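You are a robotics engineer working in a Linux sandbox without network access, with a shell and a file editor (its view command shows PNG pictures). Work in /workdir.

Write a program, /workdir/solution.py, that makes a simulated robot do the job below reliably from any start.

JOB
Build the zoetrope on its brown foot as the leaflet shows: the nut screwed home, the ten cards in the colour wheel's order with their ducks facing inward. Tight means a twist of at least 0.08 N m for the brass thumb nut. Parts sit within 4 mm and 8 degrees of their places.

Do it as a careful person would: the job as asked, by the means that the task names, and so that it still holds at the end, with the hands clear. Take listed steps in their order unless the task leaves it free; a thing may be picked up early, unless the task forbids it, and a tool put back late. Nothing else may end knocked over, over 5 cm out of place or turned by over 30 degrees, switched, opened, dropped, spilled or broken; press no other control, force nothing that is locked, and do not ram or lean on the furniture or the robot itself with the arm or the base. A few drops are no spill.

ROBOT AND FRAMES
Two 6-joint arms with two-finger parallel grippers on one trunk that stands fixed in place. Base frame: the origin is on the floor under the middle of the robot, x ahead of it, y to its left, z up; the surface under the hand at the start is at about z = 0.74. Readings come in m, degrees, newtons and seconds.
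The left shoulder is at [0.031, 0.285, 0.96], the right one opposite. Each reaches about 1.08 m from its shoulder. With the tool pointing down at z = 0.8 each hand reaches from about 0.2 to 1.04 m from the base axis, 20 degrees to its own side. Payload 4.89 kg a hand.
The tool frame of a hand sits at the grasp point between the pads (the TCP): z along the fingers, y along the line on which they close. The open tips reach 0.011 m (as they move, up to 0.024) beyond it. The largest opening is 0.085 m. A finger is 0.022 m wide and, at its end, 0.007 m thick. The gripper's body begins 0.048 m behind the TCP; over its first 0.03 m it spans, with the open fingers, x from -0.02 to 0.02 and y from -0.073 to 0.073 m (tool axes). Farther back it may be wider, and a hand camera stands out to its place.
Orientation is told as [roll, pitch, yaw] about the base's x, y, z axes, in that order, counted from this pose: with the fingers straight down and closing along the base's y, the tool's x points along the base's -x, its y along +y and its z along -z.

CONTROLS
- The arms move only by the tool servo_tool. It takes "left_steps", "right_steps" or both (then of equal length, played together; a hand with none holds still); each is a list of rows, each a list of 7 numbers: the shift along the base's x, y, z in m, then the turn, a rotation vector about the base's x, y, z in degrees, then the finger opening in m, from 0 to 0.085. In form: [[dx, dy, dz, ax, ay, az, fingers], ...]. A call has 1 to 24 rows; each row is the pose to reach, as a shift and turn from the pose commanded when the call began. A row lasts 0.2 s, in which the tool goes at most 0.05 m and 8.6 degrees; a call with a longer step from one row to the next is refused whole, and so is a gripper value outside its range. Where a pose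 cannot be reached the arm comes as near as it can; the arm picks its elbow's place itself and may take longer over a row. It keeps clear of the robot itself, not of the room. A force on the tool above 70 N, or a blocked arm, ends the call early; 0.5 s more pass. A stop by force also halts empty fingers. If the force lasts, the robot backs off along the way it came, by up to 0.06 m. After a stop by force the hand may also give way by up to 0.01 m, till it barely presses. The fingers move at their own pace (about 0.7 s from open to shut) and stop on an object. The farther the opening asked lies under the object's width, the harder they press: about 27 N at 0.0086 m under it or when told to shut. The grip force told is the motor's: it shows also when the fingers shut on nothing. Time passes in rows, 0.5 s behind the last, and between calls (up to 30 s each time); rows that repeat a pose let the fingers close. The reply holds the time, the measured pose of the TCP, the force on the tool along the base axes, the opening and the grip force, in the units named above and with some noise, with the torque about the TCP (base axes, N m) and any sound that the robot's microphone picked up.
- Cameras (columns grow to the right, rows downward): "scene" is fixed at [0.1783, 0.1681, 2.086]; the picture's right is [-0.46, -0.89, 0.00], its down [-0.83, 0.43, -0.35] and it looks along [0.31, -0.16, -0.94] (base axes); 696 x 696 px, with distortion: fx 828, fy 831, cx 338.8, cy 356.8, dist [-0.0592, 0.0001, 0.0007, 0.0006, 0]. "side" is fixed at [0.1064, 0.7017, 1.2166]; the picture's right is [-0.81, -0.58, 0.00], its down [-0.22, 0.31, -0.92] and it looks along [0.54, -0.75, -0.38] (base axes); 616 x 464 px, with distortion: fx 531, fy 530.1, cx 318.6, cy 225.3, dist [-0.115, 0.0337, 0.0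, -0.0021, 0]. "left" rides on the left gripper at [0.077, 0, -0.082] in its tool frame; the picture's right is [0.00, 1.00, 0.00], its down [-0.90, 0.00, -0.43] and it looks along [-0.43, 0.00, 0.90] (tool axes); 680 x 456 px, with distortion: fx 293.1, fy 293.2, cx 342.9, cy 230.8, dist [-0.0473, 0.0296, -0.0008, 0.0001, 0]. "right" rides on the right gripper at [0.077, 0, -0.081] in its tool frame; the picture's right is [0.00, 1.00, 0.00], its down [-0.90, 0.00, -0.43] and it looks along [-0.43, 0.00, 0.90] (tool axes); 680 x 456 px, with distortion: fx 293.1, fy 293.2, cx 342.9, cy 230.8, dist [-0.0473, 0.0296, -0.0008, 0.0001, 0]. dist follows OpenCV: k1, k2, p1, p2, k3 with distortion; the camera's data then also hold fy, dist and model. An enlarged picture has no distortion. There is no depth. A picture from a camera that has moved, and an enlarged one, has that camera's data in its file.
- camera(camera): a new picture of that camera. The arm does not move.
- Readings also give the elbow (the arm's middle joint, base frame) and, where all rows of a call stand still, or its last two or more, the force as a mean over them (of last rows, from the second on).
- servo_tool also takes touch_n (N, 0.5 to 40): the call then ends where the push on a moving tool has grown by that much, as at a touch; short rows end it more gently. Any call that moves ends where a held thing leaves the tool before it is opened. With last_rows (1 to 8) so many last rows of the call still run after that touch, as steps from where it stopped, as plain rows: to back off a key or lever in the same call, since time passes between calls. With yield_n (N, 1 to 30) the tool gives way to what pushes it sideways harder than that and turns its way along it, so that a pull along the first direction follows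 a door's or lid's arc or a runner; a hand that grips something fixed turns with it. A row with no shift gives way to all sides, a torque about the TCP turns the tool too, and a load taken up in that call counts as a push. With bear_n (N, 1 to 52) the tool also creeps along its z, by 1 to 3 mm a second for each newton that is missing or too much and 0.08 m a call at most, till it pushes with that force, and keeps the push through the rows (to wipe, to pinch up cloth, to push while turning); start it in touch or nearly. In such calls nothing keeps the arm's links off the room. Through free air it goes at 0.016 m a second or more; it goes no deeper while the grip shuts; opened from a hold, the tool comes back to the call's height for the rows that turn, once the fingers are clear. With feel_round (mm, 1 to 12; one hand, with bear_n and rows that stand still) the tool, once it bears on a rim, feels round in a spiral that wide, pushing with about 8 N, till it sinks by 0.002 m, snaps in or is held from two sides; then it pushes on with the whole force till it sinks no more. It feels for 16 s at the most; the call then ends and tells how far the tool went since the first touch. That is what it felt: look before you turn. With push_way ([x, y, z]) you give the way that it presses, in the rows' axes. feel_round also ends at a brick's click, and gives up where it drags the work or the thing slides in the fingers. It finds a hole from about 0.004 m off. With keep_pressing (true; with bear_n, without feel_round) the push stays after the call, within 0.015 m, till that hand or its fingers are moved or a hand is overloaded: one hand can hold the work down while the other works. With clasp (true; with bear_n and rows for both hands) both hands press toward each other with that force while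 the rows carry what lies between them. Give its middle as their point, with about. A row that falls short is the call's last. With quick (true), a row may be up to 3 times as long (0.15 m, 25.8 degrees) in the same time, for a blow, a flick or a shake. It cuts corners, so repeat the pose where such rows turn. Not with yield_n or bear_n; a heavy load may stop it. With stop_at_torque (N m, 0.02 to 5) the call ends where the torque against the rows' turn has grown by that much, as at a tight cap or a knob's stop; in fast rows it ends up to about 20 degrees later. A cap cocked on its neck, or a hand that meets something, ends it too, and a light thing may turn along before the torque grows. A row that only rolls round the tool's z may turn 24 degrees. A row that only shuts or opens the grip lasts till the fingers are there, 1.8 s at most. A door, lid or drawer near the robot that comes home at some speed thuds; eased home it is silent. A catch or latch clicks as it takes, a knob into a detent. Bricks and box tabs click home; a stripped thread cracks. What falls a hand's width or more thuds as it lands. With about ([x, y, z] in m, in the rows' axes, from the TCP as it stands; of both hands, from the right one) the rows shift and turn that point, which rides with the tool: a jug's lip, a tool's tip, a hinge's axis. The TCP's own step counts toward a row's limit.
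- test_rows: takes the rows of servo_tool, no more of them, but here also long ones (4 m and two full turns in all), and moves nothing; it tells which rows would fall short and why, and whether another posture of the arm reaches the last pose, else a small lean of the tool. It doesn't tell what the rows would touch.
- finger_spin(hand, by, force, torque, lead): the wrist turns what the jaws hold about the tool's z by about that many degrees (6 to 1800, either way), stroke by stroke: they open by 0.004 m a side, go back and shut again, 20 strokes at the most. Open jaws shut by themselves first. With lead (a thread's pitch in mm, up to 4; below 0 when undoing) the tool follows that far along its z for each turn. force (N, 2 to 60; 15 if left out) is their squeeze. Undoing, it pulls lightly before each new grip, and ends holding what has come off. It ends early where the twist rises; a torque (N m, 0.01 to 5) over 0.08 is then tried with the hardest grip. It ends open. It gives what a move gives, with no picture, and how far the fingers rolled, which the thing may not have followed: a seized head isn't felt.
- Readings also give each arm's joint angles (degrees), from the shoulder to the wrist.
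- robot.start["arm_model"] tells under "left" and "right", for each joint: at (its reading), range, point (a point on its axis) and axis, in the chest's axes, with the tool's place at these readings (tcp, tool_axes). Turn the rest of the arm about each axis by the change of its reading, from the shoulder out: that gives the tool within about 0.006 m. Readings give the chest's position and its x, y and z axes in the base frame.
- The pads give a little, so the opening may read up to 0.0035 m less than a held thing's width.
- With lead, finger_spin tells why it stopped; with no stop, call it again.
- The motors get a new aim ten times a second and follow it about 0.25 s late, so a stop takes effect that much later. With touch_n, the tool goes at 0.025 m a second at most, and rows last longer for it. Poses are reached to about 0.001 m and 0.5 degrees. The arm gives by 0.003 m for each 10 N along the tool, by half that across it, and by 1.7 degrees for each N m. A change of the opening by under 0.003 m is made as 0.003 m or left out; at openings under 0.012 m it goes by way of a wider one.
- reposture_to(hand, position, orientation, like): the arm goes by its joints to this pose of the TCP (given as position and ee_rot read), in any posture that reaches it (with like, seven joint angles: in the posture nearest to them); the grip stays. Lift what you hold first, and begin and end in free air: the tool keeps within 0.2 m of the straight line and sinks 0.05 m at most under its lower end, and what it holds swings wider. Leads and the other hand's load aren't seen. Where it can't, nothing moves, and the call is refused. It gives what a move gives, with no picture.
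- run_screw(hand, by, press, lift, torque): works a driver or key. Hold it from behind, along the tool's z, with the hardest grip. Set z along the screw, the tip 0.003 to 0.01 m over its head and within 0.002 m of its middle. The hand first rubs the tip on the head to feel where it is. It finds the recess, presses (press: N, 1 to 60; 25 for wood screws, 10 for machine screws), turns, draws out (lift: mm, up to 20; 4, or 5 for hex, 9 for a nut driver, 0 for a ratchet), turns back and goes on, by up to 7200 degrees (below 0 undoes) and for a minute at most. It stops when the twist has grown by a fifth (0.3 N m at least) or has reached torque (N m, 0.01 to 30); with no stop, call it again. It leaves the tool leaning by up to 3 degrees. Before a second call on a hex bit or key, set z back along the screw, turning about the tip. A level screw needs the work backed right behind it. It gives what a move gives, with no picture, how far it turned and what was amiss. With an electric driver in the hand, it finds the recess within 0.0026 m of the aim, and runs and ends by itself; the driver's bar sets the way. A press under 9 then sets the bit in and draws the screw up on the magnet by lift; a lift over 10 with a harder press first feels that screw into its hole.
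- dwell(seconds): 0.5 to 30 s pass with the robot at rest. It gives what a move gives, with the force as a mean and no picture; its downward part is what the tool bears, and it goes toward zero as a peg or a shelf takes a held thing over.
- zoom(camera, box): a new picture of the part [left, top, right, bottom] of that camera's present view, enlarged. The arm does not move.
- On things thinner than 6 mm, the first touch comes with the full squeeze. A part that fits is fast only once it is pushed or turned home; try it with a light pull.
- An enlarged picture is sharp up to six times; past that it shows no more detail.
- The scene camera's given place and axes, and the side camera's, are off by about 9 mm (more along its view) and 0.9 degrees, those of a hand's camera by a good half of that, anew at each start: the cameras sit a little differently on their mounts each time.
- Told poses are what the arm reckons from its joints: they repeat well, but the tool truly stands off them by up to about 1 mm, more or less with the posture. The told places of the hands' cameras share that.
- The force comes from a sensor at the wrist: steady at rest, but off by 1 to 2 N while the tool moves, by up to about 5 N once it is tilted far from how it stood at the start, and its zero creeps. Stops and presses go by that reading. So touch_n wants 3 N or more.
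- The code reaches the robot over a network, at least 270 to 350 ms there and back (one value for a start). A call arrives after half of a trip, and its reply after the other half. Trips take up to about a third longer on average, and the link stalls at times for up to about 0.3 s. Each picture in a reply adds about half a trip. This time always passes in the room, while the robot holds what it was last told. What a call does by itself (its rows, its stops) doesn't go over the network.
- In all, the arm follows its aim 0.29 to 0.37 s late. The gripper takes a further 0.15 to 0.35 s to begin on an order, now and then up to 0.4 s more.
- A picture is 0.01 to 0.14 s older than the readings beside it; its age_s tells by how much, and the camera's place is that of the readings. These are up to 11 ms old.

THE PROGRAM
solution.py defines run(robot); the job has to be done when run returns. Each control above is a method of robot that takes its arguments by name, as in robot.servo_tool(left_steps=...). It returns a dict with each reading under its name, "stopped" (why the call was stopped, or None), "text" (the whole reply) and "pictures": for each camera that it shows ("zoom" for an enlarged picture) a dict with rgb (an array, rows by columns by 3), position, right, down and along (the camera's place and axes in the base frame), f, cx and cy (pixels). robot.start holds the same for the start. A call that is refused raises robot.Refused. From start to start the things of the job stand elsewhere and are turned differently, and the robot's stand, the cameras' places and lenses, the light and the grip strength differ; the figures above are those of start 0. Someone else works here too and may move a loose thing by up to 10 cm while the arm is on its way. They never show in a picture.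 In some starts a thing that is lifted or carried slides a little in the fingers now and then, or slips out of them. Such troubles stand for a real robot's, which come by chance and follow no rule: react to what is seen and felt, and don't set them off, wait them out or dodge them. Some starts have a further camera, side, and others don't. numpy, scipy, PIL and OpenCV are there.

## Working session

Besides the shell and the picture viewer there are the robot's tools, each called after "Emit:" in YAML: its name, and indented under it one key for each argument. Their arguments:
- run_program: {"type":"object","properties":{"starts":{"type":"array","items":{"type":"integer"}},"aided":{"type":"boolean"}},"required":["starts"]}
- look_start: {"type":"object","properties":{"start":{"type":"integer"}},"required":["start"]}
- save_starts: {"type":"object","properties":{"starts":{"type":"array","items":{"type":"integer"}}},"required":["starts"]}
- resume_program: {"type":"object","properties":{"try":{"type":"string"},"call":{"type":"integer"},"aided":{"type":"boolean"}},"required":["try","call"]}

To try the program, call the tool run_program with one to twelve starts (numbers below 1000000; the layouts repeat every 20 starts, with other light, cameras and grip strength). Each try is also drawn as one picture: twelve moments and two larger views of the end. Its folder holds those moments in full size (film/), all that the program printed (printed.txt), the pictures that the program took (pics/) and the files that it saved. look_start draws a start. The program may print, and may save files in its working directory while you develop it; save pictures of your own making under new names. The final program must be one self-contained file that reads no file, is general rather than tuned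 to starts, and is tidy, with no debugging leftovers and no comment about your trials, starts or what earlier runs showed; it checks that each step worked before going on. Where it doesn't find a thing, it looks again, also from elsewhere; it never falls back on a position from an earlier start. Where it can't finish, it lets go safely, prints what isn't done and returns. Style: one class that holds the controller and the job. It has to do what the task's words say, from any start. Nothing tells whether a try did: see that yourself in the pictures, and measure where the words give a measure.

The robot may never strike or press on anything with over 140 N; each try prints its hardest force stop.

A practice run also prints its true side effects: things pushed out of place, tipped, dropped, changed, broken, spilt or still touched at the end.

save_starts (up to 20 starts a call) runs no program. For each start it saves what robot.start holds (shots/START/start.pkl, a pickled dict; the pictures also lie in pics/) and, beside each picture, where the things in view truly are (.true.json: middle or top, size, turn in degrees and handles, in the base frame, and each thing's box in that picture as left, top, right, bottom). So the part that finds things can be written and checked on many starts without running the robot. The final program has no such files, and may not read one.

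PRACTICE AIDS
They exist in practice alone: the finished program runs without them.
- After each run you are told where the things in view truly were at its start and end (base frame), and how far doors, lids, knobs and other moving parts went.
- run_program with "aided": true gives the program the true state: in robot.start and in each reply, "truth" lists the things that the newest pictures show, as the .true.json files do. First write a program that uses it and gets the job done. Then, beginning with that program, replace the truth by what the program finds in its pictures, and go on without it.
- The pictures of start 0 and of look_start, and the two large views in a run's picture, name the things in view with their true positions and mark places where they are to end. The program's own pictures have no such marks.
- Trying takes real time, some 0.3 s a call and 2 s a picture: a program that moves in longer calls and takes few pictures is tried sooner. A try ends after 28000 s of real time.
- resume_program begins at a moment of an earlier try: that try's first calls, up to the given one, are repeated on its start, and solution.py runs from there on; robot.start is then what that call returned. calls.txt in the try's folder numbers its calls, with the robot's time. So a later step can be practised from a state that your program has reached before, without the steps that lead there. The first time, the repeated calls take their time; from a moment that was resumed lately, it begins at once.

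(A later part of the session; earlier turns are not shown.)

Emit:
run_program:
  starts: [5210,5231,5252,5273,5294,5315,5336,5357,5378,5399]

```text
start 5210: the program ran to its end; ended at 912 s after 454 calls; force stops 0; side effects: none; picture: runs/039_start5210/film.png
truly, at the start (base frame, m): bearing bead middle [0.925, 0.077, 0.763], turned 65.0 degrees; drum disc middle [0.654, 0.111, 0.776], turned 156.0 degrees; picture card middle [0.83, -0.24, 0.796], turned -90.0 degrees; picture card middle [0.68, -0.36, 0.796], turned -90.0 degrees; picture card middle [0.83, -0.36, 0.796], turned -90.0 degrees; picture card middle [0.68, -0.24, 0.796], turned -90.0 degrees; picture card middle [0.755, -0.33, 0.796], turned -90.0 degrees; picture card middle [0.755, -0.21, 0.796], turned -90.0 degrees; picture card middle [0.83, -0.3, 0.796], turned -90.0 degrees; picture card middle [0.68, -0.3, 0.796], turned -90.0 degrees; picture card middle [0.755, -0.27, 0.796], turned -90.0 degrees; picture card middle [0.755, -0.39, 0.796], turned -90.0 degrees; drum band middle [0.9, 0.256, 0.768], turned -13.0 degrees; thick washer middle [0.935, -0.242, 0.76], turned -62.0 degrees; brass thumb nut middle [0.934, 0.012, 0.763], turned -85.0 degrees; zoetrope foot middle [0.72, -0.065, 0.807], turned -90.0 degrees
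truly, at the end (base frame, m): bearing bead middle [0.72, -0.064, 0.789], turned 98.0 degrees; drum disc middle [0.72, -0.064, 0.816], turned 108.0 degrees; picture card middle [0.682, -0.118, 0.836], turned 144.0 degrees; picture card middle [0.658, -0.085, 0.836], turned 109.0 degrees; picture card middle [0.657, -0.044, 0.836], turned 72.0 degrees; picture card middle [0.681, -0.011, 0.836], turned 36.0 degrees; picture card middle [0.72, 0.002, 0.836], turned 0.0 degrees; picture card middle [0.759, -0.011, 0.836], turned -35.0 degrees; picture card middle [0.783, -0.043, 0.836], turned -71.0 degrees; picture card middle [0.783, -0.084, 0.836], turned -108.0 degrees; picture card middle [0.76, -0.117, 0.836], turned -144.0 degrees; picture card middle [0.721, -0.13, 0.836], turned -180.0 degrees; drum band middle [0.721, -0.064, 0.823], turned -82.0 degrees; thick washer middle [0.72, -0.065, 0.84], turned -119.0 degrees; brass thumb nut middle [0.72, -0.065, 0.852], turned -85.0 degrees; orange t-shirt middle [0.794, 0.507, 0.778], its own corners (two of the hem, then the upper outer ends) [[0.75, 0.522, 0.745], [0.805, 0.525, 0.745], [0.893, 0.526, 0.745], [0.749, 0.456, 0.745]], the middle of its top edge [0.823, 0.505, 0.801], 19% lying open
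The zoetrope is built.

start 5231: the program ran to its end; ended at 1887 s after 904 calls; force stops 0; side effects: none; picture: runs/039_start5231/film.png
truly, at the start (base frame, m): bearing bead middle [0.86, -0.144, 0.763], turned 127.0 degrees; drum disc middle [0.664, 0.172, 0.776], turned -175.0 degrees; picture card middle [0.83, -0.19, 0.796], turned -90.0 degrees; picture card middle [0.68, -0.31, 0.796], turned -90.0 degrees; picture card middle [0.83, -0.31, 0.796], turned -90.0 degrees; picture card middle [0.68, -0.19, 0.796], turned -90.0 degrees; picture card middle [0.755, -0.28, 0.796], turned -90.0 degrees; picture card middle [0.755, -0.16, 0.796], turned -90.0 degrees; picture card middle [0.83, -0.25, 0.796], turned -90.0 degrees; picture card middle [0.68, -0.25, 0.796], turned -90.0 degrees; picture card middle [0.755, -0.22, 0.796], turned -90.0 degrees; picture card middle [0.755, -0.34, 0.796], turned -90.0 degrees; drum band middle [0.928, 0.309, 0.768], turned 169.0 degrees; thick washer middle [0.836, 0.002, 0.76], turned -112.0 degrees; brass thumb nut middle [0.907, -0.224, 0.763], turned -112.0 degrees; zoetrope foot middle [0.72, -0.015, 0.807], turned -90.0 degrees
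truly, at the end (base frame, m): bearing bead middle [0.721, -0.015, 0.789], turned -145.0 degrees; drum disc middle [0.721, -0.015, 0.816], turned 108.0 degrees; picture card middle [0.658, -0.035, 0.836], turned 108.0 degrees; picture card middle [0.658, 0.006, 0.836], turned 72.0 degrees; picture card middle [0.682, 0.039, 0.836], turned 36.0 degrees; picture card middle [0.72, 0.051, 0.836], turned 0.0 degrees; picture card middle [0.759, 0.039, 0.836], turned -36.0 degrees; picture card middle [0.783, 0.006, 0.836], turned -72.0 degrees; picture card middle [0.783, -0.035, 0.836], turned -108.0 degrees; picture card middle [0.758, -0.066, 0.836], turned -144.0 degrees; picture card middle [0.66, 0.164, 0.757], turned -1.0 degrees; picture card middle [0.755, -0.34, 0.796], turned -90.0 degrees; drum band middle [0.928, 0.309, 0.768], turned 170.0 degrees; thick washer middle [0.721, -0.015, 0.84], turned -37.0 degrees; brass thumb nut middle [0.721, -0.015, 0.852], turned -149.0 degrees; orange t-shirt middle [0.794, 0.557, 0.778], its own corners (two of the hem, then the upper outer ends) [[0.75, 0.572, 0.745], [0.805, 0.575, 0.745], [0.893, 0.576, 0.745], [0.749, 0.505, 0.745]], the middle of its top edge [0.824, 0.555, 0.801], 19% lying open
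Stopped: the brown card fell and could not be taken up again
Not done: brown card, white card, band

start 5252: the program ran to its end; ended at 926 s after 451 calls; force stops 0; side effects: none; picture: runs/039_start5252/film.png
truly, at the start (base frame, m): bearing bead middle [0.842, -0.056, 0.763], turned 94.0 degrees; drum disc middle [0.556, 0.232, 0.776], turned 73.0 degrees; picture card middle [0.73, -0.14, 0.796], turned -90.0 degrees; picture card middle [0.58, -0.26, 0.796], turned -90.0 degrees; picture card middle [0.73, -0.26, 0.796], turned -90.0 degrees; picture card middle [0.58, -0.14, 0.796], turned -90.0 degrees; picture card middle [0.655, -0.23, 0.796], turned -90.0 degrees; picture card middle [0.655, -0.11, 0.796], turned -90.0 degrees; picture card middle [0.73, -0.2, 0.796], turned -90.0 degrees; picture card middle [0.58, -0.2, 0.796], turned -90.0 degrees; picture card middle [0.655, -0.17, 0.796], turned -90.0 degrees; picture card middle [0.655, -0.29, 0.796], turned -90.0 degrees; drum band middle [0.76, 0.335, 0.768], turned -90.0 degrees; thick washer middle [0.731, -0.035, 0.76], turned 173.0 degrees; brass thumb nut middle [0.721, 0.164, 0.763], turned 38.0 degrees; zoetrope foot middle [0.62, 0.035, 0.807], turned -90.0 degrees
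truly, at the end (base frame, m): bearing bead middle [0.621, 0.036, 0.789], turned -76.0 degrees; drum disc middle [0.62, 0.036, 0.816], turned 0.0 degrees; picture card middle [0.582, -0.018, 0.836], turned 145.0 degrees; picture card middle [0.557, 0.015, 0.836], turned 108.0 degrees; picture card middle [0.557, 0.056, 0.836], turned 72.0 degrees; picture card middle [0.581, 0.089, 0.836], turned 36.0 degrees; picture card middle [0.62, 0.102, 0.836], turned 0.0 degrees; picture card middle [0.659, 0.089, 0.836], turned -35.0 degrees; picture card middle [0.683, 0.056, 0.836], turned -72.0 degrees; picture card middle [0.681, 0.016, 0.836], turned -108.0 degrees; picture card middle [0.659, -0.018, 0.836], turned -144.0 degrees; picture card middle [0.621, -0.031, 0.836], turned -180.0 degrees; drum band middle [0.62, 0.035, 0.823], turned -116.0 degrees; thick washer middle [0.62, 0.035, 0.84], turned 159.0 degrees; brass thumb nut middle [0.62, 0.035, 0.852], turned 33.0 degrees; orange t-shirt middle [0.694, 0.607, 0.778], its own corners (two of the hem, then the upper outer ends) [[0.65, 0.622, 0.745], [0.705, 0.625, 0.745], [0.793, 0.626, 0.745], [0.649, 0.556, 0.745]], the middle of its top edge [0.723, 0.605, 0.801], 19% lying open
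The zoetrope is built.

start 5273: the program ran to its end; ended at 1117 s after 576 calls; force stops 0; side effects: none; picture: runs/039_start5273/film.png
truly, at the start (base frame, m): bearing bead middle [0.711, -0.1, 0.763], turned -124.0 degrees; drum disc middle [0.54, 0.179, 0.776], turned 106.0 degrees; picture card middle [0.73, -0.19, 0.796], turned -90.0 degrees; picture card middle [0.58, -0.31, 0.796], turned -90.0 degrees; picture card middle [0.73, -0.31, 0.796], turned -90.0 degrees; picture card middle [0.58, -0.19, 0.796], turned -90.0 degrees; picture card middle [0.655, -0.28, 0.796], turned -90.0 degrees; picture card middle [0.655, -0.16, 0.796], turned -90.0 degrees; picture card middle [0.73, -0.25, 0.796], turned -90.0 degrees; picture card middle [0.58, -0.25, 0.796], turned -90.0 degrees; picture card middle [0.655, -0.22, 0.796], turned -90.0 degrees; picture card middle [0.655, -0.34, 0.796], turned -90.0 degrees; drum band middle [0.831, 0.292, 0.768], turned -92.0 degrees; thick washer middle [0.836, 0.112, 0.76], turned -178.0 degrees; brass thumb nut middle [0.772, -0.134, 0.763], turned 30.0 degrees; zoetrope foot middle [0.62, -0.015, 0.807], turned -90.0 degrees
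truly, at the end (base frame, m): bearing bead middle [0.62, -0.015, 0.789], turned -90.0 degrees; drum disc middle [0.62, -0.015, 0.816], turned 36.0 degrees; picture card middle [0.581, -0.069, 0.836], turned 144.0 degrees; picture card middle [0.557, -0.036, 0.836], turned 108.0 degrees; picture card middle [0.557, 0.005, 0.836], turned 72.0 degrees; picture card middle [0.581, 0.038, 0.836], turned 36.0 degrees; picture card middle [0.619, 0.051, 0.836], turned 0.0 degrees; picture card middle [0.658, 0.039, 0.836], turned -35.0 degrees; picture card middle [0.683, 0.006, 0.836], turned -72.0 degrees; picture card middle [0.683, -0.035, 0.836], turned -108.0 degrees; picture card middle [0.659, -0.068, 0.836], turned -144.0 degrees; picture card middle [0.62, -0.079, 0.836], turned -180.0 degrees; drum band middle [0.62, -0.013, 0.823], turned -141.0 degrees; thick washer middle [0.62, -0.015, 0.84], turned 48.0 degrees; brass thumb nut middle [0.62, -0.015, 0.852], turned 43.0 degrees; orange t-shirt middle [0.694, 0.557, 0.778], its own corners (two of the hem, then the upper outer ends) [[0.65, 0.572, 0.745], [0.705, 0.575, 0.745], [0.793, 0.576, 0.745], [0.649, 0.505, 0.745]], the middle of its top edge [0.724, 0.555, 0.801], 19% lying open
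The zoetrope is built.

start 5294: the program ran to its end; ended at 967 s after 468 calls; force stops 0; side effects: none; picture: runs/039_start5294/film.png
truly, at the start (base frame, m): bearing bead middle [0.679, -0.046, 0.763], turned 43.0 degrees; drum disc middle [0.505, 0.194, 0.776], turned -122.0 degrees; picture card middle [0.68, -0.19, 0.796], turned -90.0 degrees; picture card middle [0.53, -0.31, 0.796], turned -90.0 degrees; picture card middle [0.68, -0.31, 0.796], turned -90.0 degrees; picture card middle [0.53, -0.19, 0.796], turned -90.0 degrees; picture card middle [0.605, -0.28, 0.796], turned -90.0 degrees; picture card middle [0.605, -0.16, 0.796], turned -90.0 degrees; picture card middle [0.68, -0.25, 0.796], turned -90.0 degrees; picture card middle [0.53, -0.25, 0.796], turned -90.0 degrees; picture card middle [0.605, -0.22, 0.796], turned -90.0 degrees; picture card middle [0.605, -0.34, 0.796], turned -90.0 degrees; drum band middle [0.765, 0.329, 0.766], turned -60.0 degrees; thick washer middle [0.663, 0.074, 0.76], turned 68.0 degrees; brass thumb nut middle [0.765, -0.227, 0.763], turned 83.0 degrees; zoetrope foot middle [0.57, -0.015, 0.807], turned -90.0 degrees
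truly, at the end (base frame, m): bearing bead middle [0.571, -0.014, 0.789], turned 94.0 degrees; drum disc middle [0.571, -0.014, 0.816], turned -180.0 degrees; picture card middle [0.534, -0.066, 0.836], turned 144.0 degrees; picture card middle [0.508, -0.035, 0.836], turned 109.0 degrees; picture card middle [0.508, 0.006, 0.836], turned 72.0 degrees; picture card middle [0.532, 0.039, 0.836], turned 36.0 degrees; picture card middle [0.571, 0.052, 0.836], turned 0.0 degrees; picture card middle [0.61, 0.039, 0.836], turned -35.0 degrees; picture card middle [0.634, 0.006, 0.836], turned -72.0 degrees; picture card middle [0.632, -0.034, 0.836], turned -108.0 degrees; picture card middle [0.61, -0.068, 0.836], turned -144.0 degrees; picture card middle [0.571, -0.078, 0.836], turned -180.0 degrees; drum band middle [0.571, -0.014, 0.823], turned -42.0 degrees; thick washer middle [0.571, -0.015, 0.84], turned -14.0 degrees; brass thumb nut middle [0.571, -0.015, 0.852], turned 108.0 degrees; orange t-shirt middle [0.644, 0.557, 0.778], its own corners (two of the hem, then the upper outer ends) [[0.6, 0.572, 0.745], [0.655, 0.575, 0.745], [0.743, 0.576, 0.745], [0.599, 0.506, 0.745]], the middle of its top edge [0.673, 0.555, 0.801], 19% lying open
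The zoetrope is built.

start 5315: the program ran to its end; ended at 1232 s after 582 calls; force stops 0; side effects: none; picture: runs/039_start5315/film.png
truly, at the start (base frame, m): bearing bead middle [0.815, -0.215, 0.763], turned -109.0 degrees; drum disc middle [0.61, 0.18, 0.776], turned -90.0 degrees; picture card middle [0.73, -0.19, 0.796], turned -90.0 degrees; picture card middle [0.58, -0.31, 0.796], turned -90.0 degrees; picture card middle [0.73, -0.31, 0.796], turned -90.0 degrees; picture card middle [0.58, -0.19, 0.796], turned -90.0 degrees; picture card middle [0.655, -0.28, 0.796], turned -90.0 degrees; picture card middle [0.655, -0.16, 0.796], turned -90.0 degrees; picture card middle [0.73, -0.25, 0.796], turned -90.0 degrees; picture card middle [0.58, -0.25, 0.796], turned -90.0 degrees; picture card middle [0.655, -0.22, 0.796], turned -90.0 degrees; picture card middle [0.655, -0.34, 0.796], turned -90.0 degrees; drum band middle [0.853, 0.311, 0.767], turned 107.0 degrees; thick washer middle [0.665, -0.099, 0.76], turned 5.0 degrees; brass thumb nut middle [0.8, 0.173, 0.763], turned 49.0 degrees; zoetrope foot middle [0.62, -0.015, 0.807], turned -90.0 degrees
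truly, at the end (base frame, m): bearing bead middle [0.62, -0.015, 0.789], turned 47.0 degrees; drum disc middle [0.62, -0.015, 0.816], turned -144.0 degrees; picture card middle [0.581, -0.069, 0.836], turned 144.0 degrees; picture card middle [0.557, -0.035, 0.836], turned 108.0 degrees; picture card middle [0.557, 0.005, 0.836], turned 72.0 degrees; picture card middle [0.581, 0.038, 0.836], turned 35.0 degrees; picture card middle [0.62, 0.051, 0.836], turned 0.0 degrees; picture card middle [0.66, 0.04, 0.836], turned -36.0 degrees; picture card middle [0.683, 0.005, 0.836], turned -72.0 degrees; picture card middle [0.683, -0.036, 0.836], turned -108.0 degrees; picture card middle [0.659, -0.069, 0.836], turned -144.0 degrees; picture card middle [0.62, -0.08, 0.836], turned 180.0 degrees; drum band middle [0.62, -0.016, 0.823], turned 37.0 degrees; thick washer middle [0.62, -0.015, 0.84], turned -138.0 degrees; brass thumb nut middle [0.62, -0.015, 0.852], turned 45.0 degrees; orange t-shirt middle [0.694, 0.557, 0.778], its own corners (two of the hem, then the upper outer ends) [[0.65, 0.572, 0.745], [0.705, 0.575, 0.745], [0.793, 0.576, 0.745], [0.649, 0.506, 0.745]], the middle of its top edge [0.723, 0.555, 0.801], 19% lying open
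The zoetrope is built.

start 5336: the program ran to its end; ended at 920 s after 469 calls; force stops 0; side effects: none; picture: runs/039_start5336/film.png
truly, at the start (base frame, m): bearing bead middle [0.837, -0.064, 0.763], turned 9.0 degrees; drum disc middle [0.51, 0.131, 0.775], turned -62.0 degrees; picture card middle [0.73, -0.24, 0.796], turned -90.0 degrees; picture card middle [0.58, -0.36, 0.796], turned -90.0 degrees; picture card middle [0.73, -0.36, 0.796], turned -90.0 degrees; picture card middle [0.58, -0.24, 0.796], turned -90.0 degrees; picture card middle [0.655, -0.33, 0.796], turned -90.0 degrees; picture card middle [0.655, -0.21, 0.796], turned -90.0 degrees; picture card middle [0.73, -0.3, 0.796], turned -90.0 degrees; picture card middle [0.58, -0.3, 0.796], turned -90.0 degrees; picture card middle [0.655, -0.27, 0.796], turned -90.0 degrees; picture card middle [0.655, -0.39, 0.796], turned -90.0 degrees; drum band middle [0.787, 0.268, 0.768], turned 51.0 degrees; thick washer middle [0.744, -0.141, 0.76], turned 110.0 degrees; brass thumb nut middle [0.822, 0.058, 0.763], turned 46.0 degrees; zoetrope foot middle [0.62, -0.065, 0.807], turned -90.0 degrees
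truly, at the end (base frame, m): bearing bead middle [0.62, -0.066, 0.789], turned 102.0 degrees; drum disc middle [0.62, -0.065, 0.816], turned -108.0 degrees; picture card middle [0.582, -0.117, 0.836], turned 144.0 degrees; picture card middle [0.557, -0.086, 0.836], turned 109.0 degrees; picture card middle [0.557, -0.045, 0.836], turned 72.0 degrees; picture card middle [0.58, -0.012, 0.836], turned 36.0 degrees; picture card middle [0.619, 0.001, 0.836], turned 0.0 degrees; picture card middle [0.657, -0.013, 0.836], turned -36.0 degrees; picture card middle [0.682, -0.044, 0.836], turned -71.0 degrees; picture card middle [0.683, -0.085, 0.836], turned -108.0 degrees; picture card middle [0.658, -0.117, 0.836], turned -144.0 degrees; picture card middle [0.62, -0.129, 0.836], turned -180.0 degrees; drum band middle [0.62, -0.066, 0.823], turned -23.0 degrees; thick washer middle [0.62, -0.066, 0.84], turned 147.0 degrees; brass thumb nut middle [0.62, -0.065, 0.852], turned 35.0 degrees; orange t-shirt middle [0.694, 0.507, 0.778], its own corners (two of the hem, then the upper outer ends) [[0.65, 0.522, 0.745], [0.705, 0.525, 0.745], [0.793, 0.526, 0.745], [0.649, 0.455, 0.745]], the middle of its top edge [0.724, 0.505, 0.801], 19% lying open
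The zoetrope is built.

start 5357: the program ran to its end; ended at 949 s after 469 calls; force stops 0; side effects: none; picture: runs/039_start5357/film.png
truly, at the start (base frame, m): bearing bead middle [0.755, -0.01, 0.763], turned -90.0 degrees; drum disc middle [0.66, 0.18, 0.776], turned -90.0 degrees; picture card middle [0.78, -0.19, 0.796], turned -90.0 degrees; picture card middle [0.63, -0.31, 0.796], turned -90.0 degrees; picture card middle [0.78, -0.31, 0.796], turned -90.0 degrees; picture card middle [0.63, -0.19, 0.796], turned -90.0 degrees; picture card middle [0.705, -0.28, 0.796], turned -90.0 degrees; picture card middle [0.705, -0.16, 0.796], turned -90.0 degrees; picture card middle [0.78, -0.25, 0.796], turned -90.0 degrees; picture card middle [0.63, -0.25, 0.796], turned -90.0 degrees; picture card middle [0.705, -0.22, 0.796], turned -90.0 degrees; picture card middle [0.705, -0.34, 0.796], turned -90.0 degrees; drum band middle [0.81, 0.285, 0.768], turned -90.0 degrees; thick washer middle [0.862, -0.102, 0.76], turned 136.0 degrees; brass thumb nut middle [0.882, -0.161, 0.763], turned -160.0 degrees; zoetrope foot middle [0.67, -0.015, 0.807], turned -90.0 degrees
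truly, at the end (base frame, m): bearing bead middle [0.67, -0.015, 0.789], turned -128.0 degrees; drum disc middle [0.669, -0.015, 0.816], turned -144.0 degrees; picture card middle [0.632, -0.067, 0.836], turned 144.0 degrees; picture card middle [0.607, -0.035, 0.836], turned 108.0 degrees; picture card middle [0.606, 0.005, 0.836], turned 72.0 degrees; picture card middle [0.63, 0.039, 0.836], turned 36.0 degrees; picture card middle [0.669, 0.049, 0.836], turned 0.0 degrees; picture card middle [0.708, 0.039, 0.836], turned -36.0 degrees; picture card middle [0.732, 0.006, 0.836], turned -71.0 degrees; picture card middle [0.732, -0.035, 0.836], turned -108.0 degrees; picture card middle [0.707, -0.066, 0.836], turned -144.0 degrees; picture card middle [0.67, -0.081, 0.836], turned -180.0 degrees; drum band middle [0.67, -0.015, 0.823], turned -119.0 degrees; thick washer middle [0.67, -0.015, 0.84], turned 89.0 degrees; brass thumb nut middle [0.67, -0.015, 0.852], turned -112.0 degrees; orange t-shirt middle [0.744, 0.557, 0.778], its own corners (two of the hem, then the upper outer ends) [[0.7, 0.572, 0.745], [0.755, 0.575, 0.745], [0.843, 0.576, 0.745], [0.699, 0.505, 0.745]], the middle of its top edge [0.774, 0.555, 0.801], 19% lying open
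The zoetrope is built.

start 5378: the program ran to its end; ended at 979 s after 468 calls; force stops 0; side effects: none; picture: runs/039_start5378/film.png
truly, at the start (base frame, m): bearing bead middle [0.951, 0.074, 0.763], turned -139.0 degrees; drum disc middle [0.657, 0.133, 0.775], turned -98.0 degrees; picture card middle [0.88, -0.24, 0.796], turned -90.0 degrees; picture card middle [0.73, -0.36, 0.796], turned -90.0 degrees; picture card middle [0.88, -0.36, 0.796], turned -90.0 degrees; picture card middle [0.73, -0.24, 0.796], turned -90.0 degrees; picture card middle [0.805, -0.33, 0.796], turned -90.0 degrees; picture card middle [0.805, -0.21, 0.796], turned -90.0 degrees; picture card middle [0.88, -0.3, 0.796], turned -90.0 degrees; picture card middle [0.73, -0.3, 0.796], turned -90.0 degrees; picture card middle [0.805, -0.27, 0.796], turned -90.0 degrees; picture card middle [0.805, -0.39, 0.796], turned -90.0 degrees; drum band middle [0.98, 0.261, 0.768], turned 65.0 degrees; thick washer middle [0.9, 0.081, 0.76], turned 89.0 degrees; brass thumb nut middle [0.915, -0.14, 0.763], turned 139.0 degrees; zoetrope foot middle [0.77, -0.065, 0.807], turned -90.0 degrees
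truly, at the end (base frame, m): bearing bead middle [0.77, -0.065, 0.789], turned 25.0 degrees; drum disc middle [0.77, -0.065, 0.816], turned -143.0 degrees; picture card middle [0.732, -0.119, 0.836], turned 145.0 degrees; picture card middle [0.708, -0.086, 0.836], turned 109.0 degrees; picture card middle [0.707, -0.046, 0.836], turned 73.0 degrees; picture card middle [0.73, -0.012, 0.836], turned 37.0 degrees; picture card middle [0.769, 0.001, 0.836], turned 1.0 degrees; picture card middle [0.808, -0.011, 0.836], turned -35.0 degrees; picture card middle [0.832, -0.043, 0.836], turned -71.0 degrees; picture card middle [0.833, -0.084, 0.836], turned -107.0 degrees; picture card middle [0.81, -0.117, 0.836], turned -143.0 degrees; picture card middle [0.771, -0.129, 0.836], turned -179.0 degrees; drum band middle [0.77, -0.066, 0.823], turned -4.0 degrees; thick washer middle [0.77, -0.065, 0.84], turned 60.0 degrees; brass thumb nut middle [0.77, -0.065, 0.852], turned 139.0 degrees; orange t-shirt middle [0.844, 0.507, 0.778], its own corners (two of the hem, then the upper outer ends) [[0.8, 0.522, 0.745], [0.855, 0.525, 0.745], [0.943, 0.526, 0.745], [0.799, 0.456, 0.745]], the middle of its top edge [0.873, 0.505, 0.801], 19% lying open
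The zoetrope is built.

start 5399: the program ran to its end; ended at 954 s after 455 calls; force stops 0; side effects: none; picture: runs/039_start5399/film.png
truly, at the start (base frame, m): bearing bead middle [0.836, 0.054, 0.763], turned -143.0 degrees; drum disc middle [0.605, 0.126, 0.776], turned -42.0 degrees; picture card middle [0.78, -0.24, 0.796], turned -90.0 degrees; picture card middle [0.63, -0.36, 0.796], turned -90.0 degrees; picture card middle [0.78, -0.36, 0.796], turned -90.0 degrees; picture card middle [0.63, -0.24, 0.796], turned -90.0 degrees; picture card middle [0.705, -0.33, 0.796], turned -90.0 degrees; picture card middle [0.705, -0.21, 0.796], turned -90.0 degrees; picture card middle [0.78, -0.3, 0.796], turned -90.0 degrees; picture card middle [0.63, -0.3, 0.796], turned -90.0 degrees; picture card middle [0.705, -0.27, 0.796], turned -90.0 degrees; picture card middle [0.705, -0.39, 0.796], turned -90.0 degrees; drum band middle [0.9, 0.261, 0.767], turned -101.0 degrees; thick washer middle [0.865, -0.088, 0.76], turned 144.0 degrees; brass thumb nut middle [0.78, -0.142, 0.763], turned 0.0 degrees; zoetrope foot middle [0.67, -0.065, 0.807], turned -90.0 degrees
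truly, at the end (base frame, m): bearing bead middle [0.671, -0.065, 0.789], turned -28.0 degrees; drum disc middle [0.671, -0.065, 0.816], turned -72.0 degrees; picture card middle [0.634, -0.117, 0.836], turned 144.0 degrees; picture card middle [0.608, -0.085, 0.836], turned 109.0 degrees; picture card middle [0.608, -0.044, 0.836], turned 72.0 degrees; picture card middle [0.632, -0.011, 0.836], turned 36.0 degrees; picture card middle [0.671, 0.001, 0.836], turned 0.0 degrees; picture card middle [0.709, -0.011, 0.836], turned -36.0 degrees; picture card middle [0.734, -0.044, 0.836], turned -71.0 degrees; picture card middle [0.734, -0.085, 0.836], turned -108.0 degrees; picture card middle [0.71, -0.118, 0.836], turned -144.0 degrees; picture card middle [0.671, -0.128, 0.836], turned -180.0 degrees; drum band middle [0.671, -0.064, 0.823], turned -178.0 degrees; thick washer middle [0.671, -0.065, 0.84], turned 128.0 degrees; brass thumb nut middle [0.671, -0.065, 0.852], turned 88.0 degrees; orange t-shirt middle [0.744, 0.507, 0.778], its own corners (two of the hem, then the upper outer ends) [[0.7, 0.522, 0.745], [0.755, 0.525, 0.745], [0.843, 0.526, 0.745], [0.699, 0.455, 0.745]], the middle of its top edge [0.774, 0.505, 0.801], 19% lying open
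The zoetrope is built.
```

```bash
cd /workdir; ls runs | tail -15; ls runs/039_start5231; cat runs/039_start5231/printed.txt; ls runs/039_start5231/pics | wc -l; ls runs/039_start5231/film; cmp solution.py dev/final.py && echo same
```

```text
038_start5105
038_start5126
038_start5147
038_start5168
038_start5189
039_start5210
039_start5231
039_start5252
039_start5273
039_start5294
039_start5315
039_start5336
039_start5357
039_start5378
039_start5399
calls.txt
film
film.png
pics
printed.txt
solution.py
Stopped: the brown card fell and could not be taken up again
Not done: brown card, white card, band
812
00_0s.png
01_47s.png
02_121s.png
03_175s.png
04_278s.png
05_428s.png
06_659s.png
07_855s.png
08_1059s.png
09_1241s.png
10_1548s.png
11_1887s.png
same
```

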